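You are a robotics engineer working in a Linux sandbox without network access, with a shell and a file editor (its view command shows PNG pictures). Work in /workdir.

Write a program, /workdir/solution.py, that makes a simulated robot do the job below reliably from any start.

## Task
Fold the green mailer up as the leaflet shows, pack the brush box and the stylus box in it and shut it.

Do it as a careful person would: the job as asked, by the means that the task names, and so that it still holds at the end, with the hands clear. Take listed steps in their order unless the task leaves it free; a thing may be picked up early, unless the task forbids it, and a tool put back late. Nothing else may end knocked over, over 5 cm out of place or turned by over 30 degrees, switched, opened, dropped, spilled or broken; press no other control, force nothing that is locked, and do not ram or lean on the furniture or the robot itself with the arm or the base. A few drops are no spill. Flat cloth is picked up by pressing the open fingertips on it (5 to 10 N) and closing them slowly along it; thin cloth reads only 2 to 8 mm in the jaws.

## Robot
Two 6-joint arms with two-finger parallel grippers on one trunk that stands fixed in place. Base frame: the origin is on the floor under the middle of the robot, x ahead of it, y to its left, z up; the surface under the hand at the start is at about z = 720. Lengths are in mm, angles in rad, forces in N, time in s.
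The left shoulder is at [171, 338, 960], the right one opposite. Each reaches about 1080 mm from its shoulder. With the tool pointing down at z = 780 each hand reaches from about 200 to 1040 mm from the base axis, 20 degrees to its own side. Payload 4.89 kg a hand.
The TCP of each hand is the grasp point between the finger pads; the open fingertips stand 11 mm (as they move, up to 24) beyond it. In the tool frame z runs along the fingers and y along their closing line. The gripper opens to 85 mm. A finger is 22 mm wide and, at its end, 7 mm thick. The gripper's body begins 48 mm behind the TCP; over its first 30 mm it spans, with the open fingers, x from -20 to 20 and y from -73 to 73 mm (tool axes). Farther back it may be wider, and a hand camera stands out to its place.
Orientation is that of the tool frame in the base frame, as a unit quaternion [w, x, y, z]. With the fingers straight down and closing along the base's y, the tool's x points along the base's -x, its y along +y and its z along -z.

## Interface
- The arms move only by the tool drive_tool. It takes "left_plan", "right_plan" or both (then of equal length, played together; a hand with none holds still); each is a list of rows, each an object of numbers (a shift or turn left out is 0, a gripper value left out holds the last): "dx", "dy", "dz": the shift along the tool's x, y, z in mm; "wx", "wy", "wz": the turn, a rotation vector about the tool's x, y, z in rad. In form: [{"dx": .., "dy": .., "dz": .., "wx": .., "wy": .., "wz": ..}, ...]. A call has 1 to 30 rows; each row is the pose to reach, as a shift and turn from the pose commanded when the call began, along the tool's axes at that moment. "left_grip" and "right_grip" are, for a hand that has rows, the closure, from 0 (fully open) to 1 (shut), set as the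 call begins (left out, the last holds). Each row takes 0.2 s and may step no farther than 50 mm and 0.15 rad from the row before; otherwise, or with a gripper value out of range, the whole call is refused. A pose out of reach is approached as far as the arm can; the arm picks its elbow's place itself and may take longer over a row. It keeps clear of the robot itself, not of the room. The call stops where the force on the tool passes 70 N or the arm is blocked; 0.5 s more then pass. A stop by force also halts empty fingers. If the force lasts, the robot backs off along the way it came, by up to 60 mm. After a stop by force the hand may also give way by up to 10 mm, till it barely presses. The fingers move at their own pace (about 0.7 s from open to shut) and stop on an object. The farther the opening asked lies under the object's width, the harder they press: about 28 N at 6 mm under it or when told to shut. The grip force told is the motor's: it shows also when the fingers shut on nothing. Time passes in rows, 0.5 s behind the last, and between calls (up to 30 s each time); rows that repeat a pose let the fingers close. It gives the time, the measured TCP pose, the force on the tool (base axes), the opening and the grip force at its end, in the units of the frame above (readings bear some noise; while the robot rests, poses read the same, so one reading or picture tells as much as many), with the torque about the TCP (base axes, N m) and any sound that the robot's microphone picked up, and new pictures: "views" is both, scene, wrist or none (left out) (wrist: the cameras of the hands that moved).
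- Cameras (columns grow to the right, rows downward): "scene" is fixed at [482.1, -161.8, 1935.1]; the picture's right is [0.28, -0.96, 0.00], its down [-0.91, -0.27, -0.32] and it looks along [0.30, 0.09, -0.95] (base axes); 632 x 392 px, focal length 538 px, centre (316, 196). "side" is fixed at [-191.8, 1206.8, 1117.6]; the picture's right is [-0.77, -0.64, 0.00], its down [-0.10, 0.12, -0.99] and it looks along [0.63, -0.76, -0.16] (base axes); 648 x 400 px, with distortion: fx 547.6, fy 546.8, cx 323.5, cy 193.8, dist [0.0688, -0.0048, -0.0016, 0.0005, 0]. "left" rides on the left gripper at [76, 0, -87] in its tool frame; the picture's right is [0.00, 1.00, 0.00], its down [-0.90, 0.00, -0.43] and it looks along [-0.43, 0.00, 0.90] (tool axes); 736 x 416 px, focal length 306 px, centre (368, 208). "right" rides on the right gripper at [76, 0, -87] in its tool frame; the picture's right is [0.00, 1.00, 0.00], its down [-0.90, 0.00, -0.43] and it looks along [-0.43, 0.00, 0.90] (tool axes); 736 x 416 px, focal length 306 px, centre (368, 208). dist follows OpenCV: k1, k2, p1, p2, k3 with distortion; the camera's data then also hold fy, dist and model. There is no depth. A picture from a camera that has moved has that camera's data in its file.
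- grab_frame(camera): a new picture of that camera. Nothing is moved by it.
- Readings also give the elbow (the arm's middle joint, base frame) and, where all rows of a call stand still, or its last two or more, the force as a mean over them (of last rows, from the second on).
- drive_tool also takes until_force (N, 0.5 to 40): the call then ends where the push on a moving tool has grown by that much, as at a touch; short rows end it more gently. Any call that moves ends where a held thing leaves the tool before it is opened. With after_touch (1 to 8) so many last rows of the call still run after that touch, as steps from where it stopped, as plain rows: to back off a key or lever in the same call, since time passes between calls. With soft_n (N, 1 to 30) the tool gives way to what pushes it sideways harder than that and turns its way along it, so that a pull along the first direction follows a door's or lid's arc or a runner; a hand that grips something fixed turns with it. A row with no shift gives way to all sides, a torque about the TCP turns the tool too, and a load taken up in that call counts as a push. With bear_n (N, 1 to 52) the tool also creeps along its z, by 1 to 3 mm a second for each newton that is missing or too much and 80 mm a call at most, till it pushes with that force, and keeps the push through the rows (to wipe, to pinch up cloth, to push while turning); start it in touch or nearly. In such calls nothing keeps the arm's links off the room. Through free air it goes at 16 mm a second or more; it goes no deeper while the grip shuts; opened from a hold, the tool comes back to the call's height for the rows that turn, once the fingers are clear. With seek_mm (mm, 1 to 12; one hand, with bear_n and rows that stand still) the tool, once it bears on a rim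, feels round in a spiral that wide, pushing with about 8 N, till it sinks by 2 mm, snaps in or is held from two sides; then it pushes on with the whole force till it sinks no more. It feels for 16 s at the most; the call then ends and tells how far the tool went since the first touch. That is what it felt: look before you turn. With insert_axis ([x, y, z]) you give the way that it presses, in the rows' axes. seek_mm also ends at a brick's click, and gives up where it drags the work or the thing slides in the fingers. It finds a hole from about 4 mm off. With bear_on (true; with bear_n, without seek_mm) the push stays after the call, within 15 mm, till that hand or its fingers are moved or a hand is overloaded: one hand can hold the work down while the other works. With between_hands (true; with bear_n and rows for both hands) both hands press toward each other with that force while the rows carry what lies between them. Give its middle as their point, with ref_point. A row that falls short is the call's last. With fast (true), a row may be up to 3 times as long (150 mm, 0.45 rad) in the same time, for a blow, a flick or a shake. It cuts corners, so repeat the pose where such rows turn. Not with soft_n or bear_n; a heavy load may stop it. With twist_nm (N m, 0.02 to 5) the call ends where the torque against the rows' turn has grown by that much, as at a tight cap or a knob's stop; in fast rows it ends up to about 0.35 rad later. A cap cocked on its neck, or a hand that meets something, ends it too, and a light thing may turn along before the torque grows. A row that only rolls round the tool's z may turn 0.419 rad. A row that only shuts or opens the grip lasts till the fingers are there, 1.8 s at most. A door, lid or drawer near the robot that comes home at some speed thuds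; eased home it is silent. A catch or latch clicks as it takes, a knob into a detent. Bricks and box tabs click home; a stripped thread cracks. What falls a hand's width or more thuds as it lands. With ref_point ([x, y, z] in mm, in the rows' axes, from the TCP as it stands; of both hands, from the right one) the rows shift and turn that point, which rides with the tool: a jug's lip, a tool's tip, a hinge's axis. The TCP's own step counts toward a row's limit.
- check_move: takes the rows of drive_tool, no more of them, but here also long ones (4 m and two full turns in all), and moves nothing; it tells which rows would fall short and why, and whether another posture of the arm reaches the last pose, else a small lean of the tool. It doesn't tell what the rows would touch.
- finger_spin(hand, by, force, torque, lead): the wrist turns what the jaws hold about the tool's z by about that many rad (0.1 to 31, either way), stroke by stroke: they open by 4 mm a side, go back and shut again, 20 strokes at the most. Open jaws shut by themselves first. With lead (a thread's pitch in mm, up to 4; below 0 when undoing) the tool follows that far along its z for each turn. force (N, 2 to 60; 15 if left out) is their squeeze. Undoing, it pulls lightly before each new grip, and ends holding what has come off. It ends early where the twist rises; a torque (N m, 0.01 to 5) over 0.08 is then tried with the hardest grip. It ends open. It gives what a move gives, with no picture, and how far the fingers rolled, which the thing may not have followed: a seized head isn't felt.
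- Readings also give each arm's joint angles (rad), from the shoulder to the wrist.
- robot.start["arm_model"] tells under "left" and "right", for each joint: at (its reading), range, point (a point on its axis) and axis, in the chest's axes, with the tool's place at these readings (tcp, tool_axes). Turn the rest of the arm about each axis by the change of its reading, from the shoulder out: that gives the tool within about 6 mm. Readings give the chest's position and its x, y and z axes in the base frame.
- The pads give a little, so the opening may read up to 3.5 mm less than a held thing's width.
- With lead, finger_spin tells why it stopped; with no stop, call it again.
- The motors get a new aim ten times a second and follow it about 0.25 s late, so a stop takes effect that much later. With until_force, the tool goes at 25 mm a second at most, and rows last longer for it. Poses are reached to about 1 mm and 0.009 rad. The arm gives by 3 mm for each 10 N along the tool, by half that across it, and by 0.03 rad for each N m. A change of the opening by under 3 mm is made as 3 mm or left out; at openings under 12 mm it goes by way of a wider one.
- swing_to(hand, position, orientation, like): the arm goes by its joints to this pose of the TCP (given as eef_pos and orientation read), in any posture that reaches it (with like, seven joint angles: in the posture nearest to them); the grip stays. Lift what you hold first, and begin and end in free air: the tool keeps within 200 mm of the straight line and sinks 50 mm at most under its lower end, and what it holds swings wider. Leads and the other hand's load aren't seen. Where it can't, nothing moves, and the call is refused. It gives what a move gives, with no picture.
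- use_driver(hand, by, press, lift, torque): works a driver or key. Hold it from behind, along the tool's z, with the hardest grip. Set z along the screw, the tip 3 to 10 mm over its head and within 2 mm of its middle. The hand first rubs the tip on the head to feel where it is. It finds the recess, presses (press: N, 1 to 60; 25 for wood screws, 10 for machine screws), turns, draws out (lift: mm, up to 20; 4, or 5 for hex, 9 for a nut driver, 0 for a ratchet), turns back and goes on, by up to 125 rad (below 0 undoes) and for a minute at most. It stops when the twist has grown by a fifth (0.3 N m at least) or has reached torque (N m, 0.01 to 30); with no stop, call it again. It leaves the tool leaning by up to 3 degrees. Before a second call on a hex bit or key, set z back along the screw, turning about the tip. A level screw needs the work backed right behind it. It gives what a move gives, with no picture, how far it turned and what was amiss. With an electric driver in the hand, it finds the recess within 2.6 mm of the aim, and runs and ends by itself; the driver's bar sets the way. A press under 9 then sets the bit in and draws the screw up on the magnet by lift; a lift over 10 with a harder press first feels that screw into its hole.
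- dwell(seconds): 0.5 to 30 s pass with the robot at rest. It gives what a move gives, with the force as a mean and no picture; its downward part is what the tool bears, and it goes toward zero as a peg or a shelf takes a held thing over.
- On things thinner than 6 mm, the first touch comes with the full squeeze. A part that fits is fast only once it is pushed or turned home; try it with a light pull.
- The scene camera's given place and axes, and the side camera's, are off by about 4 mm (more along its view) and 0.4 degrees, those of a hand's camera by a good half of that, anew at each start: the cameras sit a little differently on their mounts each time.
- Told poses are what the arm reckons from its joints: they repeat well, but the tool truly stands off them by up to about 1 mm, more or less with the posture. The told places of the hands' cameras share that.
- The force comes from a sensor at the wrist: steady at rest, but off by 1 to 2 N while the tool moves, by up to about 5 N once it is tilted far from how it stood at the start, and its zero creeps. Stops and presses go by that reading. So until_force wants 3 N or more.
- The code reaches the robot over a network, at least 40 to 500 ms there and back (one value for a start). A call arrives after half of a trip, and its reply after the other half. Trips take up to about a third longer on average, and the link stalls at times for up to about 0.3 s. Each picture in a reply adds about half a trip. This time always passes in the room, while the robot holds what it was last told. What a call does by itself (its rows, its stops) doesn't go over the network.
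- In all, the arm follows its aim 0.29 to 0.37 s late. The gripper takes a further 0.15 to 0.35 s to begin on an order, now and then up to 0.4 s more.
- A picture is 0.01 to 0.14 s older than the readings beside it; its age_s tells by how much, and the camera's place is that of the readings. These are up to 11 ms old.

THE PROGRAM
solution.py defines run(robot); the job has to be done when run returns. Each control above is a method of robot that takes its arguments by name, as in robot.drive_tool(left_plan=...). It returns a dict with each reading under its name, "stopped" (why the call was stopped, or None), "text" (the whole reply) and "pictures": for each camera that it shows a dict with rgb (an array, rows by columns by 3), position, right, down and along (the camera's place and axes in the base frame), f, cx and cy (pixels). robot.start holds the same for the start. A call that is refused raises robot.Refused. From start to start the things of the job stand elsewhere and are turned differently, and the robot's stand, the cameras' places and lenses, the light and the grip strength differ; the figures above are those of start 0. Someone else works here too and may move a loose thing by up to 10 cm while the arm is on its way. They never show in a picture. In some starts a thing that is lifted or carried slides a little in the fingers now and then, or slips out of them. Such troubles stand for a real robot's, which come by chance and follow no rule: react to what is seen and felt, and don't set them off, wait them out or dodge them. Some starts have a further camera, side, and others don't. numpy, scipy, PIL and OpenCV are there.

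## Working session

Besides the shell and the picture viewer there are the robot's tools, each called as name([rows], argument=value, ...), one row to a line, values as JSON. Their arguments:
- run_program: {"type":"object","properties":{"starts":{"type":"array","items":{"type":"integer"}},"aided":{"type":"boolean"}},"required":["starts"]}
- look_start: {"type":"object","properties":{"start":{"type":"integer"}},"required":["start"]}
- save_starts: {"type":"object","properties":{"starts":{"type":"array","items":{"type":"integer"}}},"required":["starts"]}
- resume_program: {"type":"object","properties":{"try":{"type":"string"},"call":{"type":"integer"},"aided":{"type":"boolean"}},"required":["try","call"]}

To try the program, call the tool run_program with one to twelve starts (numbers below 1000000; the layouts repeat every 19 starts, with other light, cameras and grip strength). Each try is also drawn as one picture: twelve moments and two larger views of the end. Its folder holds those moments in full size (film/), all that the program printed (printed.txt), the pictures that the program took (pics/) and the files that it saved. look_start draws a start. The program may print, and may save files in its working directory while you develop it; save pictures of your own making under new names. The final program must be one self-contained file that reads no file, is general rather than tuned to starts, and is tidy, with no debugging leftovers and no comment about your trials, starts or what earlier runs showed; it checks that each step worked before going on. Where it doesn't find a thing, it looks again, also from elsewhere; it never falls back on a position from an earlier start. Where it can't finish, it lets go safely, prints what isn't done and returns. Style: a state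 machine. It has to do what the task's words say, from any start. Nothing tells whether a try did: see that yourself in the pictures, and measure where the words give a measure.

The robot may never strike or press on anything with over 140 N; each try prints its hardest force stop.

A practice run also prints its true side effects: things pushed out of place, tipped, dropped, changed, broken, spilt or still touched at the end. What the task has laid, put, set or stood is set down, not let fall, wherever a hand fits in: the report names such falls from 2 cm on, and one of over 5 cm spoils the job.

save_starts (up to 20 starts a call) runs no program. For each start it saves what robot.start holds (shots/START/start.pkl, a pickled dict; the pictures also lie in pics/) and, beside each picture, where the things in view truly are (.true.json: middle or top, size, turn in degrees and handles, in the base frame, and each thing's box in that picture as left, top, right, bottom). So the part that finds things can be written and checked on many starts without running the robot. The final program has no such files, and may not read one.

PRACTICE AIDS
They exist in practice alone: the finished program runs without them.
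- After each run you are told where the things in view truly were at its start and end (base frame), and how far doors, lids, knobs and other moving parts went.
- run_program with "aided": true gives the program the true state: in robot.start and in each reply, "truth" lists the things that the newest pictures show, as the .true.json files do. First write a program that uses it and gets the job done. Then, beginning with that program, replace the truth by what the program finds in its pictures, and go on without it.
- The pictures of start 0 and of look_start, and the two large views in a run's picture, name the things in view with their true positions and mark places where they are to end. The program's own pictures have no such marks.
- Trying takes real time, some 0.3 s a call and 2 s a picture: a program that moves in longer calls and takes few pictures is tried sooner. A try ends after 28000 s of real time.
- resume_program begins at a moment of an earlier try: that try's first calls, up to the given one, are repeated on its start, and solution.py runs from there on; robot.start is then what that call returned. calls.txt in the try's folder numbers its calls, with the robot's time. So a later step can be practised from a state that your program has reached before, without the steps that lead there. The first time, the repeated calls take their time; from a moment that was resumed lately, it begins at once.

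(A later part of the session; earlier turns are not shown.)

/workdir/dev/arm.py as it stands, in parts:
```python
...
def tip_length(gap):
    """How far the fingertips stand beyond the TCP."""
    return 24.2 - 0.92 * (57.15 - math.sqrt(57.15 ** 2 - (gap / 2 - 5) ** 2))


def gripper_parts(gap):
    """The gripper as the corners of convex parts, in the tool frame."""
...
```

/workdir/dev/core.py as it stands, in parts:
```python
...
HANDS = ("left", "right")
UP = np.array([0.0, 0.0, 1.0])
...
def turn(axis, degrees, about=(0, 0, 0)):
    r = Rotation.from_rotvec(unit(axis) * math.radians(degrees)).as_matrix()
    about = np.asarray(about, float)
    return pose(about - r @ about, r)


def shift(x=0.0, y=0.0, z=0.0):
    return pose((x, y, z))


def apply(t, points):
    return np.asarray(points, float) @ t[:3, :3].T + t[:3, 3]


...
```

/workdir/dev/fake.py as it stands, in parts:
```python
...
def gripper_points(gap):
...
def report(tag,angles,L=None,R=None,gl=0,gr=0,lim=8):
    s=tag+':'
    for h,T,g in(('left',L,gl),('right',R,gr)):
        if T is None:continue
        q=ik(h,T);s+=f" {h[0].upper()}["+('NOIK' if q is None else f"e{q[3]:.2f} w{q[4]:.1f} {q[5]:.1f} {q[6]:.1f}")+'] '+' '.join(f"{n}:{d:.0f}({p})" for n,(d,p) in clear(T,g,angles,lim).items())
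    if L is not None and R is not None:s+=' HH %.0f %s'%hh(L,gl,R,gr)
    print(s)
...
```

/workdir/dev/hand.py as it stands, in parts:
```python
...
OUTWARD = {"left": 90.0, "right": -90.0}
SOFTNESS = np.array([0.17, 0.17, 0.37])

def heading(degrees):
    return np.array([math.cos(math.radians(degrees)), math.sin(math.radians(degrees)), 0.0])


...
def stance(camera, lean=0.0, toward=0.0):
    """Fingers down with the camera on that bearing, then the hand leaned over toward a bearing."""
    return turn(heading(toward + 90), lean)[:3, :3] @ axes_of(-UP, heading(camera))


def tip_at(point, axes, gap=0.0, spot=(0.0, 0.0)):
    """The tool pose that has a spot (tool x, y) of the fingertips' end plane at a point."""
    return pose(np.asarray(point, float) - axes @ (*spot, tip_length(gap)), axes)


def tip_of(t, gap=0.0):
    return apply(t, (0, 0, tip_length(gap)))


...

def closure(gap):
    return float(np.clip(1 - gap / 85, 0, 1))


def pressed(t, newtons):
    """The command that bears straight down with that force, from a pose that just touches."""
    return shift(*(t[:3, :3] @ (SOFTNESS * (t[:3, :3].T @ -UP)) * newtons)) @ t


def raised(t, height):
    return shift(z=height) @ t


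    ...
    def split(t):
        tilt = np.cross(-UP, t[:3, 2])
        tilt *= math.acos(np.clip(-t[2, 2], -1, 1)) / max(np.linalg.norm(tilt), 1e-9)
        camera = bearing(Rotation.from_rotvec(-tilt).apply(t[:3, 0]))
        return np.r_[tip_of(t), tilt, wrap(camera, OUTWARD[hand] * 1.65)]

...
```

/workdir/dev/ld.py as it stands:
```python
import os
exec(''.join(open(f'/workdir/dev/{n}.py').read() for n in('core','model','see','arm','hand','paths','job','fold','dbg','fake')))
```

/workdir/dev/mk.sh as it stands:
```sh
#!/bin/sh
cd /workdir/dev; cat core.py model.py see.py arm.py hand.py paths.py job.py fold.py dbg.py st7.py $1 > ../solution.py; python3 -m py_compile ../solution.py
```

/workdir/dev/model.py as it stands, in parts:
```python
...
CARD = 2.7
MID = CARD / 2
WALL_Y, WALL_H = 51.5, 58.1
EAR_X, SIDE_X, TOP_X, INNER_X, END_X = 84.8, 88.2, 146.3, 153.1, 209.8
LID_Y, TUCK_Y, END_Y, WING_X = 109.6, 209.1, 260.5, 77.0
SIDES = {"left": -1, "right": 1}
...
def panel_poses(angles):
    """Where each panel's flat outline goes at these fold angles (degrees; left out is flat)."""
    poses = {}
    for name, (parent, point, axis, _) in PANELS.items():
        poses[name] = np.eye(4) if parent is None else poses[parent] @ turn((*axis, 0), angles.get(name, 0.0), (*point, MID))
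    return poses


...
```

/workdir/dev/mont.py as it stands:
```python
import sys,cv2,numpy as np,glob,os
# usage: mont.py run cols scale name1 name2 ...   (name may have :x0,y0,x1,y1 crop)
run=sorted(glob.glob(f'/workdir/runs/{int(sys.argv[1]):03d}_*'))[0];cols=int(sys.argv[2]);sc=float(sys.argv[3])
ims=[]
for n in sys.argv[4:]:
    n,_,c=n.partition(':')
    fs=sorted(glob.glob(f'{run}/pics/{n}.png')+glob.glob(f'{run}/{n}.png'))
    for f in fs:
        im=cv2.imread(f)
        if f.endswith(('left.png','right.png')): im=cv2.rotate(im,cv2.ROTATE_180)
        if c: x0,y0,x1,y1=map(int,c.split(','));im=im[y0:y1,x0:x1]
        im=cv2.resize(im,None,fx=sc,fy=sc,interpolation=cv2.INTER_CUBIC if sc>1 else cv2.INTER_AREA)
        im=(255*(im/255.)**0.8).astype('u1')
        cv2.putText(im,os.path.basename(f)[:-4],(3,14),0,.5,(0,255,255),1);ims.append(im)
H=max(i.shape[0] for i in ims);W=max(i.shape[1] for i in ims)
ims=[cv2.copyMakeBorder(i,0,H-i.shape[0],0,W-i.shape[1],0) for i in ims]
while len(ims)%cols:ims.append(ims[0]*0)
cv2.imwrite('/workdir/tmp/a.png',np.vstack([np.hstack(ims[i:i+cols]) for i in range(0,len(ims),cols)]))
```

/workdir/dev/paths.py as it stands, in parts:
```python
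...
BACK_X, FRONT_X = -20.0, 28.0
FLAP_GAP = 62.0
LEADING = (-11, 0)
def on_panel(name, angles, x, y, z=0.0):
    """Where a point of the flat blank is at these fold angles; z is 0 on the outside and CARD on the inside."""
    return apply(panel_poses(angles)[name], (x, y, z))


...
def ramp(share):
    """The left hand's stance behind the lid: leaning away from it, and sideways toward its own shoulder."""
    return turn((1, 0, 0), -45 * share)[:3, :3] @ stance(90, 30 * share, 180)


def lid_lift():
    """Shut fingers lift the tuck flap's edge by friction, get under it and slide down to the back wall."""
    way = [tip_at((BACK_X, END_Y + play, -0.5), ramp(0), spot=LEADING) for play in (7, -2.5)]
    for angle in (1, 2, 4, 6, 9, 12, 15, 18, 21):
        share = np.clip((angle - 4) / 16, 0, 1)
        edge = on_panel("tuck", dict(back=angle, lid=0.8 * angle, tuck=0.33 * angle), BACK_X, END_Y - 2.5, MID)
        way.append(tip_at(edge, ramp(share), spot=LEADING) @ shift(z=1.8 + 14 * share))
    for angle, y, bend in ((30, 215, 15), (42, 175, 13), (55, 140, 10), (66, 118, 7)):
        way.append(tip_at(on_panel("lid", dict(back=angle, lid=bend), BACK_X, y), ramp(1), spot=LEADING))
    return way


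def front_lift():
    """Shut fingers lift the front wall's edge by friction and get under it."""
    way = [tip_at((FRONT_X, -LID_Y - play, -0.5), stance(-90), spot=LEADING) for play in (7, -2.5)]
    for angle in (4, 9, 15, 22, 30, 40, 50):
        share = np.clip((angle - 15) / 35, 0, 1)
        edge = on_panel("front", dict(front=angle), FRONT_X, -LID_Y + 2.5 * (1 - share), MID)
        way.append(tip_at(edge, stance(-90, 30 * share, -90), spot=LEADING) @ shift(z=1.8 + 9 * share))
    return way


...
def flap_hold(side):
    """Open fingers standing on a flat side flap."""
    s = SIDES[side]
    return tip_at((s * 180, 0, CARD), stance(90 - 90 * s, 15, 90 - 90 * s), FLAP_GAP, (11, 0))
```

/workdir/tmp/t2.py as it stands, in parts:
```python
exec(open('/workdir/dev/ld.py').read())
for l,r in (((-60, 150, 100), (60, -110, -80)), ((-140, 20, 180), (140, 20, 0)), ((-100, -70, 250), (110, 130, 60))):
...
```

resume_program(try="009_start7", call=16, aided=true)

```text
start 7: the program ran to its end; ended at 183 s after 43 calls; force stops 0; side effects: post box right inner is still touched; picture: runs/014_start7/film.png
truly, at the start (base frame, mm): green mailer middle [826.0, -2.0, 721.0], turned 91.0 degrees; brush box middle [947.0, -244.0, 729.0], turned 63.0 degrees; green mailer inside top [822.0, -2.0, 723.0], turned 91.0 degrees; stylus box middle [931.0, 276.0, 729.0], turned -68.0 degrees; green mailer left lid wing middle [667.0, -102.0, 721.0], turned to 0.0 degrees (shut 90.0, open 0.0); green mailer left inner wall middle [828.0, -183.0, 721.0], turned to -0.0 degrees (shut 90.0, open 0.0); green mailer left back ear middle [748.0, -110.0, 721.0], turned to 0.0 degrees (shut 90.0, open 0.0); green mailer left wall top middle [827.0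, -152.0, 721.0], turned to -0.0 degrees (shut 90.0, open 0.0); green mailer left outer wall middle [827.0, -119.0, 721.0], turned to -0.0 degrees (shut 90.0, open 0.0); green mailer right lid wing middle [665.0, 94.0, 721.0], turned to 0.0 degrees (shut 90.0, open 0.0); green mailer right inner wall middle [823.0, 180.0, 721.0], turned to -0.0 degrees (shut 90.0, open 0.0); green mailer lid middle [666.0, -4.0, 721.0], turned to -0.0 degrees (shut 90.0, open 0.0); green mailer right back ear middle [745.0, 105.0, 721.0], turned to 0.0 degrees (shut 90.0, open 0.0); green mailer tuck flap middle [591.0, -5.0, 721.0], turned to -0.0 degrees (shut 90.0, open 0.0); green mailer right wall top middle [824.0, 148.0, 721.0], turned to -0.0 degrees (shut 90.0, open 0.0); green mailer back wall middle [745.0, -3.0, 721.0], turned to -0.0 degrees (shut 90.0, open 0.0)
truly, at the end (base frame, mm): green mailer middle [683.0, -19.0, 722.0], turned -52.0 degrees; brush box middle [947.0, -244.0, 729.0], turned 63.0 degrees; green mailer inside top [686.0, -16.0, 723.0], turned -52.0 degrees; stylus box middle [931.0, 276.0, 729.0], turned -68.0 degrees; green mailer right inner wall middle [796.0, -161.0, 721.0], turned to 0.2 degrees (shut 90.0, open 0.0); green mailer right wall top middle [776.0, -136.0, 721.0], turned to -0.2 degrees (shut 90.0, open 0.0); green mailer right outer wall middle [756.0, -111.0, 722.0], turned to -0.0 degrees (shut 90.0, open 0.0); green mailer right back ear middle [793.0, -68.0, 749.0], turned to -5.3 degrees (shut 90.0, open 0.0); green mailer right front ear middle [688.0, -152.0, 722.0], turned to 0.1 degrees (shut 90.0, open 0.0); green mailer back wall middle [725.0, 15.0, 751.0], turned to 85.8 degrees (shut 90.0, open 0.0); green mailer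 right lid wing middle [785.0, -63.0, 829.0], turned to 0.0 degrees (shut 90.0, open 0.0); green mailer lid middle [724.0, 14.0, 829.0], turned to 8.6 degrees (shut 90.0, open 0.0); green mailer left back ear middle [660.0, 100.0, 749.0], turned to -5.3 degrees (shut 90.0, open 0.0); green mailer left lid wing middle [663.0, 91.0, 829.0], turned to 0.0 degrees (shut 90.0, open 0.0); green mailer tuck flap middle [719.0, 10.0, 904.0], turned to 1.0 degrees (shut 90.0, open 0.0); green mailer left outer wall middle [610.0, 73.0, 722.0], turned to 0.0 degrees (shut 90.0, open 0.0)
truly, parts that move: green mailer left lid wing turns from 90 (shut) to 0 (open) degrees: 0 at the start, 0 to 0 on the way, 0 at the end; green mailer left inner wall turns from 90 (shut) to 0 (open) degrees: -0 at the start, -0 to -0 on the way, 0 at the end; green mailer left back ear turns from 90 (shut) to 0 (open) degrees: 0 at the start, -17 to 0.1 on the way, -5.3 at the end; green mailer left wall top turns from 90 (shut) to 0 (open) degrees: -0 at the start, -0 to -0 on the way, 0 at the end; green mailer left outer wall turns from 90 (shut) to 0 (open) degrees: -0 at the start, -0 to -0 on the way, 0 at the end; green mailer right lid wing turns from 90 (shut) to 0 (open) degrees: 0 at the start, 0 to 0 on the way, 0 at the end; green mailer right inner wall turns from 90 (shut) to 0 (open) degrees: -0 at the start, -0 to 0.3 on the way, 0.2 at the end; green mailer lid turns from 90 (shut) to 0 (open) degrees: -0 at the start, -0 to 8.6 on the way, 8.6 at the end
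[63] push: L p[-21.2 273.9   0.4] f[ 2.5 11.4  1. ] g0.0 R p[-19.6 -22.    6.5] f[-0.7 -9.1 18.5] g0.0
[70] over: L p[-21.1  44.1  38.3] f[-1.9  5.3  0.5] g0.0
      M[687, -15, 721] yaw-53 t0 B=114 lid=8 tuck=1
[78] rest: L p[-20.7 146.5  30.6] f[-3.2  1.2  1. ] g0.0
      M[687, -15, 721] yaw-53 t0 B=63 lid=8 tuck=1
x=685.5 y=-16.2 yaw=-53.3 back=65.0 lid=3.2 tuck=0.0 0.6968325791855203
[95] push: L p[28.4  0.2  6.5] f[-9.5 -2.8 22.4] g0.0 R p[  28.3 -118.9   -0.2] f[ 0.6 -1.5  1.9] g0.0
[98] front: R p[ 28.2 -62.3  41.4] f[ 0.9 -0.5 -1.2] g0.0
      M[688, -15, 721] yaw-53 t0 F=1 B=63 lid=8
[107] rest: R p[  27.7 -142.2   29.6] f[ 0.8 -0.1 -1.4] g0.0
      M[688, -15, 721] yaw-53 t0 F=1 B=63 lid=8
[120] flap: L p[-20.4 146.9  31.1] f[-2.9  2.1  1.2] g0.0 R p[168.2   1.1  -1. ] f[-0.4 -3.1 21.1] g64.5
[124] over 140: L p[-21.3  27.5  30.2] f[-3.4  4.9  4.2] g0.0
      M[685, -17, 722] yaw-52 t0 F=1 B=136 lbe=-2 rbe=-2 lid=8
[127] rest:
      M[685, -17, 722] yaw-52 t0 B=71 lbe=-1 rbe=-1 lid=8 tuck=1
x=685.8 y=-17.2 yaw=-52.7 back=74.3 lid=3.9 tuck=0.0 front=97.0 0.6254071661237784
[131] over 140: L p[-21.1  27.2  29.7] f[-3.8  4.1  5.2] g0.0
      M[685, -17, 721] yaw-52 t0 F=1 B=137 lbe=-3 rbe=-3 lid=8
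[138] rest:
      M[685, -17, 722] yaw-52 t0 B=79 lbe=-1 rbe=-1 lid=8 tuck=1
x=685.3 y=-17.6 yaw=-52.5 back=85.9 lid=-2.7 tuck=0.0 front=48.9 0.5947712418300654
[142] over 140: L p[-21.   27.2  29.7] f[-2.4  5.   4.8] g0.0
      M[685, -17, 722] yaw-52 t0 F=1 B=137 lbe=-3 rbe=-3 lid=8
[149] rest:
      M[685, -17, 722] yaw-52 t0 B=81 lbe=-1 rbe=-1 lid=8 tuck=1
x=684.5 y=-18.1 yaw=-52.2 back=89.8 lid=-10.2 tuck=0.0 front=98.2 0.5328947368421053
[153] over 140: L p[-21.1  27.5  29.9] f[-2.9  5.1  5. ] g0.0
      M[684, -18, 722] yaw-52 t0 F=1 B=138 lbe=-3 rbe=-3 lid=8
[165] rest:
      M[684, -18, 722] yaw-52 t0 B=82 lbe=-1 rbe=-1 lid=8 tuck=1
x=684.5 y=-18.1 yaw=-52.3 back=90.6 lid=-10.4 tuck=0.0 front=97.9 0.6270627062706271
[168] over 150: L p[-21.1  25.   28.8] f[-3.5  7.   9.6] g0.0
      M[683, -19, 721] yaw-52 t0 F=1 B=140 lbe=-7 rbe=-7 lid=8
[182] rest:
      M[683, -19, 722] yaw-52 t0 B=86 lbe=-5 rbe=-5 lid=9 tuck=1
x=683.1 y=-19.3 yaw=-51.7 back=94.8 lid=-8.6 tuck=0.0 front=98.7 0.5344262295081967
```

```bash
cd /workdir; ls runs/014_start7/pics | grep png | tail -12; python3 dev/mont.py 14 2 0.9 "$(ls runs/014_start7/pics | grep left.png | tail -1 | cut -d. -f1)" "$(ls runs/014_start7/pics | grep right.png | tail -1| cut -d. -f1)" "$(ls runs/014_start7/pics | grep scene.png | tail -1| cut -d. -f1)" "$(ls runs/014_start7/pics | grep side.png | tail -1| cut -d. -f1)"
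```

```text
067_left.png
070_left.png
070_scene.png
071_right.png
072_left.png
075_left.png
075_scene.png
076_right.png
077_left.png
080_left.png
080_scene.png
081_right.png
```

View /workdir/tmp/a.png

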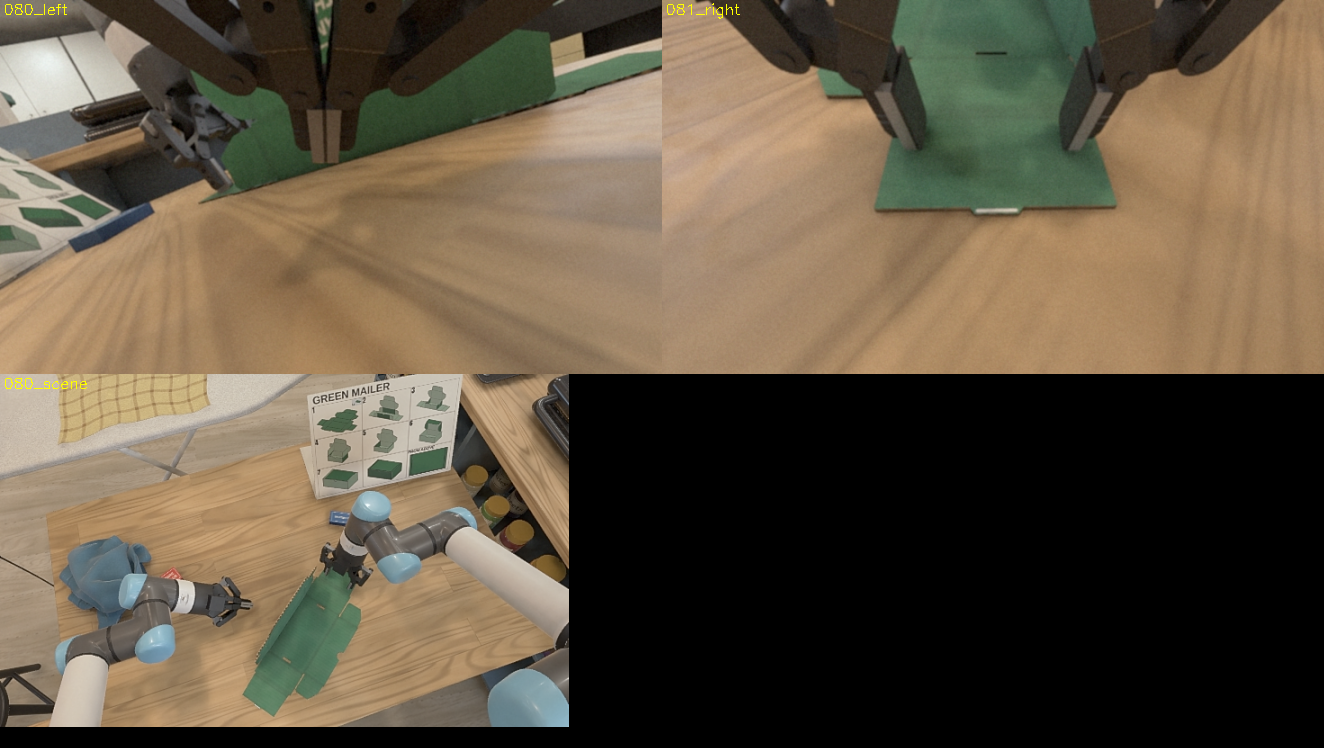

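```bash
cd /workdir/dev; python3 - <<'EOF'
s=open('hand.py').read()
s=s.replace('SOFTNESS = np.array([0.17, 0.17, 0.37])','SOFTNESS = 0.37')
s=s.replace("return shift(*(t[:3, :3] @ (SOFTNESS * (t[:3, :3].T @ -UP)) * newtons)) @ t","return raised(t, -SOFTNESS * newtons)")
s=s.replace('''def closure(''','''def touching(point, normal, axes):
    """Shut fingertips against a face, in front of a point of it."""
    pads, backs = gripper_parts(0)[:2]
    corners = np.vstack([p[p[:, 2] > tip_length(0) - 8] * (1, s, 1) for p in (pads, backs) for s in (-1, 1)]) - (0, 0, tip_length(0))
    return tip_at(point - normal * (corners @ axes.T @ normal).min(), axes)


def closure(''')
open('hand.py','w').write(s)
s=open('paths.py').read()
s=s.replace("FLAP_GAP = 62.0","FLAP_GAP = 72.0")
s+='''

def look_pose(hand):
    """High on the hand's own side, with the whole mailer in the camera's view."""
    outward = -90 + 75 * SIDES[hand]
    return tip_at(110 * heading(outward) + 290 * UP, stance(outward, 26, outward))


def ear_push(side, wall, angles, angle):
    """The fingertips low on the outside of an ear that stands at that angle."""
    s, w, name = SIDES[side], (1 if wall == "back" else -1), "%s %s ear" % (side, wall)
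    panel = panel_poses({**angles, name: angle})[name]
    outward = 90 - 90 * s
    if wall == "back":
        axes = turn((1, 0, 0), 30 * np.clip((angle - 70) / 70, 0, 1))[:3, :3] @ stance(outward, 36, outward)
    else:
        axes = stance(-90 - 20 * s, 20, outward)
    return touching(apply(panel, (s * (EAR_X + 35), w * (WALL_Y + 17), 0)), -panel[:3, 2], axes)
'''
open('paths.py','w').write(s)
EOF
cat > /workdir/tmp/t3.py <<'EOF'
exec(open('/workdir/dev/ld.py').read())
report('home',dict(back=86,lid=8),look_pose('left'),look_pose('right'))
for side in HANDS:
  A=dict(back=86,lid=8,front=90)
  for wall in ('back','front'):
    for e in (-20,0,30,60,90,110,130,150,160):
        T=ear_push(side,wall,A,e);n=f'{side} {wall} ear'
        print(tip_of(T).round(),end=' ');report(f'{wall} {e}',{**A,n:e},**{side[0].upper():T},lim=8)
    A[n]=92
EOF
python3 /workdir/tmp/t3.py
```

```text
home: L[e1.85 w2.5 1.4 -0.3]  R[e1.17 w1.6 1.1 -1.9]  HH 191 pad/pad
[-112.   81.   16.] back -20: L[e1.96 w3.2 1.1 -0.8] left back ear:0(back)
[-120.   67.   17.] back 0: L[e2.00 w3.2 1.1 -0.8] left back ear:0(back)
[-122.   47.   19.] back 30: L[e2.04 w3.2 1.1 -0.8] left back ear:0(back)
[-113.   29.   20.] back 60: L[e2.05 w3.2 1.1 -0.7] left back ear:0(pad) left wing:7(block)
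[-95.  18.  21.] back 90: L[e2.05 w3.4 1.3 -0.7] left back ear:0(pad)
[-83.  16.  21.] back 110: L[e2.03 w3.5 1.4 -0.7] left back ear:0(pad) left wing:1(link)
[-70.  20.  21.] back 130: L[e2.00 w3.6 1.5 -0.7] left front ear:0(link) left back ear:0(pad) left wing:4(link)
[-58.  29.  20.] back 150: L[e1.96 w3.6 1.6 -0.8] left front ear:0(link) left back ear:0(back+pad) left wing:1(link)
[-54.  34.  20.] back 160: L[e1.94 w3.6 1.6 -0.8] back:7(back) left front ear:0(link) left back ear:0(back+pad) left wing:0(link)
[-113.  -75.   18.] front -20: L[e2.04 w3.0 1.4 1.4] left front ear:0(back+pad)
[-120.  -65.   18.] front 0: L[e2.04 w2.9 1.4 1.3] left front ear:0(back+pad)
[-123.  -47.   18.] front 30: L[e2.03 w2.9 1.4 1.3] left front ear:0(back)
[-113.  -27.   18.] front 60: L[e1.98 w2.9 1.4 1.3] left front ear:0(back)
[-97. -17.  18.] front 90: L[e1.93 w2.9 1.4 1.3] left front ear:0(back)
[-85. -14.  18.] front 110: L[e1.89 w2.9 1.4 1.3] left front ear:0(back+pad) left back ear:6(pad) left wing:2(block)
[-73. -16.  18.] front 130: L[e1.86 w2.8 1.4 1.3] left front ear:0(back+pad) left wing:3(block)
[-61. -23.  18.] front 150: L[e1.83 w2.8 1.4 1.3] front:4(inlink) left front ear:0(pad)
[-56. -28.  18.] front 160: L[e1.82 w2.8 1.4 1.3] front:2(foll+inlink) left front ear:0(pad)
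[112.  81.  16.] back -20: R[e0.72 w1.6 1.0 -2.2] right back ear:0(back)
[120.  67.  17.] back 0: R[e0.78 w1.6 1.0 -2.2] right back ear:0(back)
[122.  47.  19.] back 30: R[e0.89 w1.6 1.0 -2.2] right back ear:0(back)
[113.  29.  20.] back 60: R[e1.00 w1.7 1.0 -2.2] right back ear:0(pad) right wing:7(block)
[95. 18. 21.] back 90: R[e1.23 w1.9 1.0 -2.2] right back ear:0(pad)
[83. 16. 21.] back 110: R[e1.39 w2.2 0.9 -2.3] right back ear:0(pad) right wing:1(link)
[70. 20. 21.] back 130: R[e1.50 w2.4 0.8 -2.3] right front ear:0(link) right back ear:0(pad) right wing:4(link)
[58. 29. 20.] back 150: R[e1.53 w2.5 0.8 -2.3] right front ear:0(link) right back ear:0(back+pad) right wing:1(link)
[54. 34. 20.] back 160: R[e1.51 w2.5 0.8 -2.3] back:7(back) right front ear:0(link) right back ear:0(back+pad) right wing:0(link)
[113. -75.  18.] front -20: R[e1.52 w2.1 1.3 -0.2] right front ear:0(back+pad)
[120. -65.  18.] front 0: R[e1.48 w2.1 1.3 -0.2] right front ear:0(back+pad)
[123. -47.  18.] front 30: R[e1.41 w2.1 1.3 -0.2] right front ear:0(back)
[113. -27.  18.] front 60: R[e1.35 w2.0 1.3 -0.2] right front ear:0(back)
[ 97. -17.  18.] front 90: R[e1.33 w2.0 1.3 -0.1] right front ear:0(back)
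[ 85. -14.  18.] front 110: R[e1.33 w2.0 1.3 -0.1] right front ear:0(back+pad) right back ear:6(pad) right wing:2(block)
[ 73. -16.  18.] front 130: R[e1.35 w2.1 1.3 -0.1] right front ear:0(back+pad) right wing:3(block)
[ 61. -23.  18.] front 150: R[e1.39 w2.1 1.3 -0.1] front:4(inlink) right front ear:0(pad)
[ 56. -28.  18.] front 160: R[e1.42 w2.1 1.3 -0.1] front:2(foll+inlink) right front ear:0(pad)
```

```bash
cd /workdir/dev; cat > /workdir/tmp/t4.py <<'EOF'
exec(open('/workdir/dev/ld.py').read())
P0,N0=gripper_points(0);keep=(np.arange(len(P0))%2==0)&(P0[:,2]>-230);P0=P0[keep];depth=tip_length(0)-P0[:,2]
def score(T,poses,name):
    P=apply(T,P0);best=(P[:,2].min()+6 if P[depth>20,2].min()>14 else P[depth>20,2].min()-3,'table');best=(min(P[depth>20,2].min()-3,20),'table')
    for (n,t),D in zip(poses.items(),PD):
        if n.startswith('left') or n in('floor',) or n.split()[-1] in('outer','top','inner'):continue
        q=(P-t[:3,3])@t[:3,:3];c=np.clip(q[:,:2]*2+600.5,0,1199).astype(int)
        d=np.hypot(D[c[:,1],c[:,0]],np.maximum(abs(q[:,2]-MID)-MID,0))
        if n==name:d=(d+np.maximum(0,52-depth)*0.4)[depth>14]+3
        elif n in('back','front'):d=d+np.maximum(0,40-depth)*0.3
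        best=min(best,(d.min(),n))
    return best
for wall in('back','front'):
    A=dict(back=86,lid=8,front=90);name=f'right {wall} ear';w=1 if wall=='back' else -1
    if wall=='front':A['right back ear']=92
    for e in (0,50,90,125,158):
        poses=panel_poses({**A,name:e});pn=poses[name];res=[]
        for cam in range(-150,41,30):
            b=(-9,)
            for lx in (0,12,24,34,42):
                for ly in (-36,-26,-16,-8,0,8,16):
                    ax=turn((1,0,0),-ly)[:3,:3]@stance(cam,lx,0)
                    T=touching(apply(pn,(EAR_X+35,w*(WALL_Y+15),0)),-pn[:3,2],ax)
                    s=score(T,poses,name)
                    if s[0]>b[0]:b=(round(s[0]),lx,ly,s[1][-9:])
            res.append(f'{cam}:{b}')
        print(wall,e,*res)
EOF
time python3 /workdir/tmp/t4.py
```

```text
back 0 -150:(17, 42, 16, ' back ear') -120:(19, 42, 16, 'table') -90:(19, 34, 16, ' back ear') -60:(14, 42, 16, 'ight wing') -30:(17, 42, 8, ' back ear') 0:(18, 42, 16, ' back ear') 30:(18, 42, 16, ' back ear')
back 50 -150:(20, 42, 0, 'table') -120:(18, 42, -26, 'table') -90:(20, 42, -8, 'table') -60:(20, 42, -8, 'table') -30:(20, 42, -16, 'table') 0:(20, 34, -26, ' back ear') 30:(20, 42, 0, 'table')
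back 90 -150:(20, 42, -26, 'ight wing') -120:(20, 24, -26, 'table') -90:(20, 24, -26, 'table') -60:(19, 42, -16, 'ight wing') -30:(20, 42, -16, 'table') 0:(18, 42, -8, 'ight wing') 30:(18, 42, -26, 'table')
back 125 -150:(8, 42, -26, 'front ear') -120:(20, 34, -26, 'table') -90:(20, 0, -26, ' back ear') -60:(17, 34, -26, 'front') -30:(15, 34, -16, 'ight wing') 0:(2, 42, -8, 'ight wing') 30:(8, 42, -26, 'front ear')
back 158 -150:(7, 0, -26, 'lid') -120:(16, 34, -36, 'front ear') -90:(20, 12, -36, 'front') -60:(13, 12, -26, 'lid') -30:(7, 0, -26, 'front') 0:(3, 0, -26, 'lid') 30:(7, 0, -26, 'lid')
front 0 -150:(20, 0, -36, 'table') -120:(20, 0, -36, 'table') -90:(20, 0, -36, 'table') -60:(20, 0, -36, 'table') -30:(20, 0, -36, 'table') 0:(20, 0, -36, 'table') 30:(20, 0, -36, 'table')
front 50 -150:(20, 24, -36, 'table') -120:(20, 24, -26, 'table') -90:(20, 24, -26, 'table') -60:(20, 24, -36, 'table') -30:(20, 12, -36, 'front') 0:(20, 12, -36, 'table') 30:(20, 24, -36, 'table')
front 90 -150:(19, 34, -26, ' back ear') -120:(15, 34, -26, ' back ear') -90:(13, 42, -36, 'table') -60:(15, 34, -26, 'front') -30:(15, 34, -26, ' back ear') 0:(17, 34, -26, ' back ear') 30:(19, 34, -26, ' back ear')
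front 125 -150:(9, 42, -26, 'front') -120:(10, 42, -16, ' back ear') -90:(10, 42, 0, ' back ear') -60:(8, 42, 0, ' back ear') -30:(9, 42, 0, ' back ear') 0:(8, 42, -16, ' back ear') 30:(8, 42, -16, ' back ear')
front 158 -150:(7, 12, 8, 'lid') -120:(7, 42, 8, 'front') -90:(5, 0, 0, 'front') -60:(5, 0, 0, 'front') -30:(6, 12, 8, 'front') 0:(5, 0, 0, 'front') 30:(7, 12, 8, 'lid')
real	0m4.765s
user	0m4.842s
sys	0m0.124s
```

```bash
cd /workdir/dev; python3 - <<'EOF'
s=open('paths.py').read()
s=s[:s.index('def ear_push')]+'''def slanted(s, outward, backward):
    """The camera toward the front, the hand leaning out to its side and then toward the back."""
    return turn((1, 0, 0), -backward)[:3, :3] @ stance(-90, outward, 90 - 90 * s)


def ear_push(side, wall, angles, angle):
    """The fingertips low on the outside of an ear that stands at that angle."""
    s, w, name = SIDES[side], (1 if wall == "back" else -1), "%s %s ear" % (side, wall)
    panel = panel_poses({**angles, name: angle})[name]
    if wall == "back":
        axes, height = slanted(s, np.interp(angle, (90, 158), (38, 16)), np.interp(angle, (0, 50, 90, 158), (10, -8, -26, -32))), 15
    else:
        axes, height = slanted(s, 15, np.interp(angle, (60, 130), (-10, 0))), 26
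    t = touching(apply(panel, (s * (EAR_X + 34), w * (WALL_Y + height), 0)), -panel[:3, 2], axes)
    return raised(t, max(0.0, 6 - tip_of(t)[2] + 11 * abs(axes[2, 0]) + 6.5 * abs(axes[2, 1])))


def wall_grip(hand):
    """The fingers on both faces of the upright front wall, on the hand's own side of the notch."""
    s = SIDES[hand]
    return tip_at((35 * s, -WALL_Y, 29), stance(90 - 90 * s, 20, 90 - 90 * s))
'''
open('paths.py','w').write(s)
EOF
cat > /workdir/tmp/t3.py <<'EOF'
exec(open('/workdir/dev/ld.py').read())
for side,other in (HANDS,HANDS[::-1]):
  A=dict(back=86,lid=8,front=90)
  for wall in ('back','front'):
    for e in (-20,0,30,60,90,110,130,150,160):
        T=ear_push(side,wall,A,e);n=f'{side} {wall} ear'
        print(tip_of(T).round(),end=' ');report(f'{wall} {e}',{**A,n:e},**{side[0].upper():T,other[0].upper():wall_grip(other)},lim=8)
    A[n]=92
EOF
python3 /workdir/tmp/t3.py | sed 's/front:0(pad)//'
```

```text
[-112.   78.   15.] back -20: L[e1.93 w3.0 1.0 0.8] left back ear:0(back+pad) R[e1.52 w2.1 1.3 -2.0] front:0(foll+pad) HH 174 pad/pad
[-119.   65.   15.] back 0: L[e1.97 w3.0 1.0 0.8] left back ear:0(pad) R[e1.52 w2.1 1.3 -2.0] front:0(foll+pad) HH 172 pad/pad
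[-121.   47.   17.] back 30: L[e2.06 w3.3 1.1 0.8] left back ear:0(back+pad) left wing:0(link) R[e1.52 w2.1 1.3 -2.0] front:0(foll+pad) HH 163 link/block
[-112.   29.   18.] back 60: L[e2.10 w3.5 1.3 0.8] left back ear:0(back+pad) R[e1.52 w2.1 1.3 -2.0] front:0(foll+pad) HH 142 link/block
[-91.  19.  19.] back 90: L[e2.07 w3.7 1.5 0.8] left back ear:0(back+pad) left outer:8(pad) R[e1.52 w2.1 1.3 -2.0] front:0(foll+pad) HH 118 link/block
[-82.  18.  19.] back 110: L[e2.01 w3.6 1.6 0.8] floor:8(pad) left back ear:0(back+pad) left outer:8(pad) R[e1.52 w2.1 1.3 -2.0] front:0(foll+pad) HH 97 link/block
[-71.  20.  19.] back 130: L[e1.94 w3.4 1.7 0.9] left back ear:0(pad) R[e1.52 w2.1 1.3 -2.0] front:0(foll+pad) HH 77 link/block
[-61.  26.  18.] back 150: L[e1.85 w3.2 1.9 0.9] floor:8(pad) left back ear:0(pad) R[e1.52 w2.1 1.3 -2.0] front:0(foll+pad) HH 61 link/block
[-57.  31.  18.] back 160: L[e1.81 w3.2 1.9 0.9] floor:8(pad) left back ear:0(pad) R[e1.52 w2.1 1.3 -2.0] front:0(foll+pad) HH 57 link/block
[-112.  -76.   27.] front -20: L[e2.01 w2.9 1.6 1.1] left front ear:0(back+pad) R[e1.52 w2.1 1.3 -2.0] front:0(foll+pad) HH 95 link/block
[-119.  -64.   27.] front 0: L[e2.02 w2.9 1.6 1.0] left front ear:0(pad) R[e1.52 w2.1 1.3 -2.0] front:0(foll+pad) HH 100 link/block
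[-121.  -46.   27.] front 30: L[e2.01 w2.9 1.6 1.0] left front ear:0(pad) R[e1.52 w2.1 1.3 -2.0] front:0(foll+pad) HH 102 link/block
[-113.  -29.   27.] front 60: L[e1.97 w2.9 1.6 1.0] left front ear:0(back+pad) R[e1.52 w2.1 1.3 -2.0] front:0(foll+pad) HH 95 link/block
[-96. -18.  27.] front 90: L[e1.89 w2.8 1.5 1.0] left front ear:0(back) R[e1.52 w2.1 1.3 -2.0] front:0(foll+pad) HH 78 link/block
[-86. -15.  27.] front 110: L[e1.85 w2.8 1.5 1.0] left front ear:0(back) R[e1.52 w2.1 1.3 -2.0] front:0(foll+pad) HH 69 link/block
[-74. -16.  27.] front 130: L[e1.80 w2.7 1.4 1.0] left front ear:0(back+pad) left wing:5(block) R[e1.52 w2.1 1.3 -2.0] front:0(foll+pad) HH 59 link/block
[-62. -22.  27.] front 150: L[e1.77 w2.7 1.4 1.0] left front ear:0(back+pad) R[e1.52 w2.1 1.3 -2.0] front:0(foll+pad) HH 47 link/block
[-58. -27.  27.] front 160: L[e1.76 w2.7 1.4 1.0] left front ear:0(back+pad) R[e1.52 w2.1 1.3 -2.0] front:0(foll+pad) HH 42 link/block
[112.  78.  15.] back -20: L[e1.78 w2.8 1.4 -0.5] front:0(foll+pad) R[e0.33 w1.2 1.1 -0.6] right back ear:0(back+pad) HH 174 back/pad
[119.  65.  15.] back 0: L[e1.78 w2.8 1.4 -0.5] front:0(foll+pad) R[e0.44 w1.3 1.1 -0.6] right back ear:0(pad) HH 172 pad/pad
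[121.  47.  17.] back 30: L[e1.78 w2.8 1.4 -0.5] front:0(foll+pad) R[e0.88 w1.6 1.0 -0.7] right back ear:0(back+pad) right wing:0(link) HH 164 pad/pad
[112.  29.  18.] back 60: L[e1.78 w2.8 1.4 -0.5] front:0(foll+pad) R[e1.20 w1.9 0.9 -0.7] right back ear:0(back+pad) HH 142 block/link
[91. 19. 19.] back 90: L[e1.78 w2.8 1.4 -0.5] front:0(foll+pad) R[e1.46 w2.3 0.8 -0.8] right back ear:0(back+pad) right outer:8(pad) HH 118 block/link
[82. 18. 19.] back 110: L[e1.78 w2.8 1.4 -0.5] front:0(foll+pad) R[e1.55 w2.5 0.9 -0.7] floor:8(pad) right back ear:0(back+pad) right outer:8(pad) HH 97 block/link
[71. 20. 19.] back 130: L[e1.78 w2.8 1.4 -0.5] front:0(foll+pad) R[e1.62 w2.7 0.9 -0.6] right back ear:0(pad) HH 78 block/link
[61. 26. 18.] back 150: L[e1.78 w2.8 1.4 -0.5] front:0(foll+pad) R[e1.67 w2.9 1.0 -0.5] floor:8(pad) right back ear:0(pad) HH 62 block/link
[57. 31. 18.] back 160: L[e1.78 w2.8 1.4 -0.5] front:0(foll+pad) R[e1.67 w2.9 1.1 -0.4] floor:8(pad) right back ear:0(pad) HH 58 inlink/link
[112. -76.  27.] front -20: L[e1.78 w2.8 1.4 -0.5] front:0(foll+pad) R[e1.71 w2.4 1.3 -0.6] right front ear:0(back+pad) HH 95 block/link
[119. -64.  27.] front 0: L[e1.78 w2.8 1.4 -0.5] front:0(foll+pad) R[e1.66 w2.4 1.3 -0.6] right front ear:0(pad) HH 100 block/link
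[121. -46.  27.] front 30: L[e1.78 w2.8 1.4 -0.5] front:0(foll+pad) R[e1.60 w2.4 1.3 -0.5] right front ear:0(pad) HH 102 block/link
[113. -29.  27.] front 60: L[e1.78 w2.8 1.4 -0.5] front:0(foll+pad) R[e1.55 w2.3 1.3 -0.5] right front ear:0(back+pad) HH 95 block/link
[ 96. -18.  27.] front 90: L[e1.78 w2.8 1.4 -0.5] front:0(foll+pad) R[e1.46 w2.2 1.3 -0.5] right front ear:0(back) HH 78 block/link
[ 86. -15.  27.] front 110: L[e1.78 w2.8 1.4 -0.5] front:0(foll+pad) R[e1.41 w2.2 1.3 -0.5] right front ear:0(back) HH 69 block/link
[ 74. -16.  27.] front 130: L[e1.78 w2.8 1.4 -0.5] front:0(foll+pad) R[e1.37 w2.1 1.3 -0.4] right front ear:0(back+pad) right wing:5(block) HH 59 block/link
[ 62. -22.  27.] front 150: L[e1.78 w2.8 1.4 -0.5] front:0(foll+pad) R[e1.41 w2.1 1.3 -0.4] right front ear:0(back+pad) HH 47 block/link
[ 58. -27.  27.] front 160: L[e1.78 w2.8 1.4 -0.5] front:0(foll+pad) R[e1.43 w2.1 1.3 -0.4] right front ear:0(back+pad) HH 42 block/link
```

```bash
cd /workdir/dev; python3 - <<'EOF'
s=open('paths.py').read()
s=s.replace("slanted(s, np.interp(angle, (90, 158), (38, 16)), np.interp(angle, (0, 50, 90, 158), (10, -8, -26, -32))), 15","slanted(s, np.interp(angle, (40, 90, 158), (45, 38, 16)), np.interp(angle, (0, 50, 90, 158), (2, -10, -26, -32))), 15")
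s=s.replace("(s * (EAR_X + 34), w","(s * (EAR_X + np.interp(angle, (30, 80), (41, 34))), w")
s=s.replace("return tip_at((35 * s, -WALL_Y, 29), stance(90 - 90 * s, 20, 90 - 90 * s))","return tip_at((33 * s, -WALL_Y, 32), stance(90 - 90 * s, 25, 90 - 90 * s))")
s=s.replace("""    way = [tip_at((BACK_X, END_Y + play, -0.5), ramp(0), spot=LEADING) for play in (7, -2.5)]
""","""    way = [tip_at((BACK_X, END_Y, -0.5), ramp(0), spot=LEADING)]
""").replace("BACK_X, END_Y - 2.5, MID","BACK_X, END_Y, MID")
s=s.replace("""    way = [tip_at((FRONT_X, -LID_Y - play, -0.5), stance(-90), spot=LEADING) for play in (7, -2.5)]
""","""    way = [tip_at((FRONT_X, -LID_Y, -0.5), stance(-90), spot=LEADING)]
""").replace("-LID_Y + 2.5 * (1 - share)","-LID_Y")
s=s.replace("s * 180, 0, CARD","s * 172, 0, CARD")
s+='''

def side_angles(side, outer, top, inner):
    return {side + " outer": outer, side + " top": top, side + " inner": inner}


def flap_lift(side):
    """Shut fingers lift a side flap's edge by friction, get under it and stand the outer wall up."""
    s, outward = SIDES[side], 90 - 90 * SIDES[side]
    way = [tip_at((s * END_X, -28, -0.5), stance(outward), spot=LEADING)]
    for angle in (2, 4, 7, 11, 15, 20, 25):
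        share = np.clip((angle - 7) / 18, 0, 1)
        edge = on_panel(side + " inner", side_angles(side, angle, 0.52 * angle, 0.47 * angle), s * END_X, -28, MID)
        way.append(tip_at(edge, stance(outward, 40 * share, outward), spot=LEADING) @ shift(z=1.8 + 12 * share))
    way.append(tip_at(on_panel(side + " inner", side_angles(side, 40, 10, 8), s * 175, -20), stance(outward, 42, outward), spot=LEADING))
    return way + [tip_at(on_panel(side + " outer", side_angles(side, a, 0, 0), s * (SIDE_X + 47), -10), stance(outward, 42, outward), spot=LEADING)
                  for a in (55, 65, 75, 83, 89)]


ROLL_GAP, ROLL_Y = 50.0, -15.0


def roll_over(side):
    """The inner one of the open fingers curls the inner wall over, while the outer one comes down behind the outer wall."""
    s, way = SIDES[side], []
    for outer, bend, lean in ((32, 3, 35), (50, 5, 30), (70, 17, 20), (90, 33, 8), (90, 45, 0)):
        panel = panel_poses(side_angles(side, outer, bend, bend))[side + " inner"]
        back = apply(panel, (s * (INNER_X + 47), ROLL_Y, 0)) - panel[:3, 2] * (6.0 if lean else 0.0)
        axes = slanted(s, lean, -5)
        way.append(tip_at(back, axes, ROLL_GAP, (0, -np.sign(s * axes[0, 1]) * (ROLL_GAP / 2 + 6))))
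    return way + [wall_pinch(side, ROLL_GAP, 30)]


def wall_pinch(side, gap, height):
    """The fingers astride a side wall, the outer one at its face."""
    s = SIDES[side]
    return tip_at((s * (SIDE_X + MID + min(3.5, (gap - 9.5) / 4) - gap / 2), ROLL_Y, height), slanted(s, 0, -5), gap)
'''
open('paths.py','w').write(s)
EOF
cat > /workdir/tmp/t3.py <<'EOF'
exec(open('/workdir/dev/ld.py').read())
for side,other in (HANDS,HANDS[::-1]):
  A=dict(back=86,lid=8,front=90)
  for e in (-20,0,30,60,90):
        T=ear_push(side,'back',A,e);n=f'{side} back ear'
        print(tip_of(T).round(),end=' ');report(f'{e}',{**A,n:e},**{side[0].upper():T},lim=10)
  A.update({f'{a} {b} ear':90 for a in HANDS for b in('front','back')})
  W=flap_lift(side)
  for i in (0,7,8,9,13):
      print(tip_of(W[i]).round(),end=' ');report(f'lift {i}',A,**{side[0].upper():W[i]},lim=-5)
  W=roll_over(side)+[wall_pinch(side,g,h) for g,h in((30,18),(9.5,15))]
  for T,g,st in zip(W,[50]*6+[30,9.5],[(50,5,5),(50,5,5),(70,17,17),(90,33,33),(90,45,45),(90,65,65),(90,77,77),(90,90,90)]):
      print(tip_of(T,g).round(),end=' ');report(f'roll',{**A,**side_angles(side,*st)},**{side[0].upper():T,other[0].upper():wall_grip(other),'g'+side[0]:g},lim=10)
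EOF
python3 /workdir/tmp/t3.py | sed 's/front:0(foll+pad)//;s/front:0(pad)//;s/\[e[0-9.]* w[^]]*\]\( *\)\( HH\| R\)/\2/'
```

```text
[-119.   80.   14.] -20: L[e2.01 w3.3 0.9 0.8] table:9(pad) left back ear:0(back+pad)
[-126.   65.   15.] 0: L[e2.06 w3.4 0.9 0.8] left back ear:0(pad) left outer:9(pad)
[-127.   44.   17.] 30: L[e2.12 w3.5 1.0 0.8] left back ear:0(back+pad) left outer:9(pad)
[-113.   26.   18.] 60: L[e2.12 w3.6 1.2 0.8] left back ear:0(back+pad) left outer:9(pad)
[-91.  19.  19.] 90: L[e2.07 w3.7 1.5 0.8] left back ear:0(back+pad) left outer:8(pad)
[-221.  -28.   -0.] lift 0: L[e2.04 w2.6 1.6 -0.7] 
[-182.  -28.   56.] lift 7: L[e2.34 w3.4 1.1 -0.7] 
[-158.  -20.   54.] lift 8: L[e2.28 w3.4 1.0 -0.7] 
[-124.  -10.   32.] lift 9: L[e2.17 w3.5 1.1 -0.7] 
[-99. -10.  41.] lift 13: L[e2.11 w3.4 1.1 -0.6] 
[-210.  -13.   41.] roll: L R[e1.50 w2.1 1.2 -2.0]  HH 209 pad/pad
[-186.  -14.   73.] roll: L[e2.27 w3.2 1.3 0.8] left inner:0(back) R HH 189 link/block
[-133.  -14.  100.] roll: L[e2.02 w2.8 1.4 0.9] left inner:5(back) R HH 124 link/block
[-75. -15.  87.] roll: L[e1.71 w2.5 1.6 1.0] tuck:10(block) left inner:5(pad) R HH 51 link/block
[-67. -15.  66.] roll: L[e1.58 w2.3 1.6 1.0] left outer:5(pad) left top:5(pad) left inner:0(pad) R HH 26 link/block
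[-68. -15.  30.] roll: L[e1.59 w2.4 1.6 1.0] left front ear:7(pad) left outer:3(pad) left top:4(pad) left inner:0(pad) R HH 35 link/block
[-78. -15.  18.] roll: L[e1.63 w2.4 1.6 1.0] left front ear:7(pad) left outer:3(pad) left top:6(foll+pad) left inner:0(pad) R HH 54 link/block
[-85. -15.  15.] roll: L[e1.65 w2.4 1.6 1.0] left front ear:3(pad) left back ear:9(pad) left outer:0(foll+pad) left top:2(foll) left inner:0(foll+pad) R HH 61 link/inlink
[119.  80.  14.] -20: R[e0.51 w1.3 0.9 -0.7] table:9(pad) right back ear:0(back+pad)
[126.  65.  15.] 0: R[e0.60 w1.4 0.9 -0.7] right back ear:0(pad) right outer:9(pad)
[127.  44.  17.] 30: R[e0.90 w1.6 0.9 -0.8] right back ear:0(back+pad) right outer:9(pad)
[113.  26.  18.] 60: R[e1.19 w1.9 0.9 -0.8] right back ear:0(back+pad) right outer:9(pad)
[91. 19. 19.] 90: R[e1.46 w2.3 0.8 -0.8] right back ear:0(back+pad) right outer:8(pad)
[221. -28.  -0.] lift 0: R[e1.34 w2.2 1.6 -2.1] 
[182. -28.  56.] lift 7: R[e1.05 w1.5 1.0 -2.4] 
[158. -20.  54.] lift 8: R[e1.05 w1.5 1.0 -2.4] 
[124. -10.  32.] lift 9: R[e1.09 w1.6 1.0 -2.3] 
[ 99. -10.  41.] lift 13: R[e1.14 w1.7 1.0 -2.3] 
[210. -13.  41.] roll: L R[e1.08 w1.7 1.1 -0.8]  HH 209 pad/pad
[186. -14.  73.] roll: L R[e1.17 w1.8 1.1 -0.7] right inner:0(back) HH 189 block/link
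[133. -14. 100.] roll: L R[e1.33 w2.0 1.2 -0.6] right inner:5(back) HH 125 block/link
[ 75. -15.  87.] roll: L R[e1.46 w2.2 1.4 -0.4] tuck:10(block) right inner:5(pad) HH 52 block/link
[ 67. -15.  66.] roll: L R[e1.50 w2.3 1.5 -0.3] right outer:5(pad) right top:5(pad) right inner:0(pad) HH 27 block/link
[ 68. -15.  30.] roll: L R[e1.51 w2.4 1.5 -0.3] right front ear:7(pad) right outer:3(pad) right top:4(pad) right inner:0(pad) HH 35 block/link
[ 78. -15.  18.] roll: L R[e1.51 w2.4 1.5 -0.3] right front ear:7(pad) right outer:3(pad) right top:6(foll+pad) right inner:0(pad) HH 55 block/link
[ 85. -15.  15.] roll: L R[e1.51 w2.4 1.5 -0.3] right front ear:3(pad) right back ear:9(pad) right outer:0(foll+pad) right top:2(foll) right inner:0(foll+pad) HH 61 inlink/link
```

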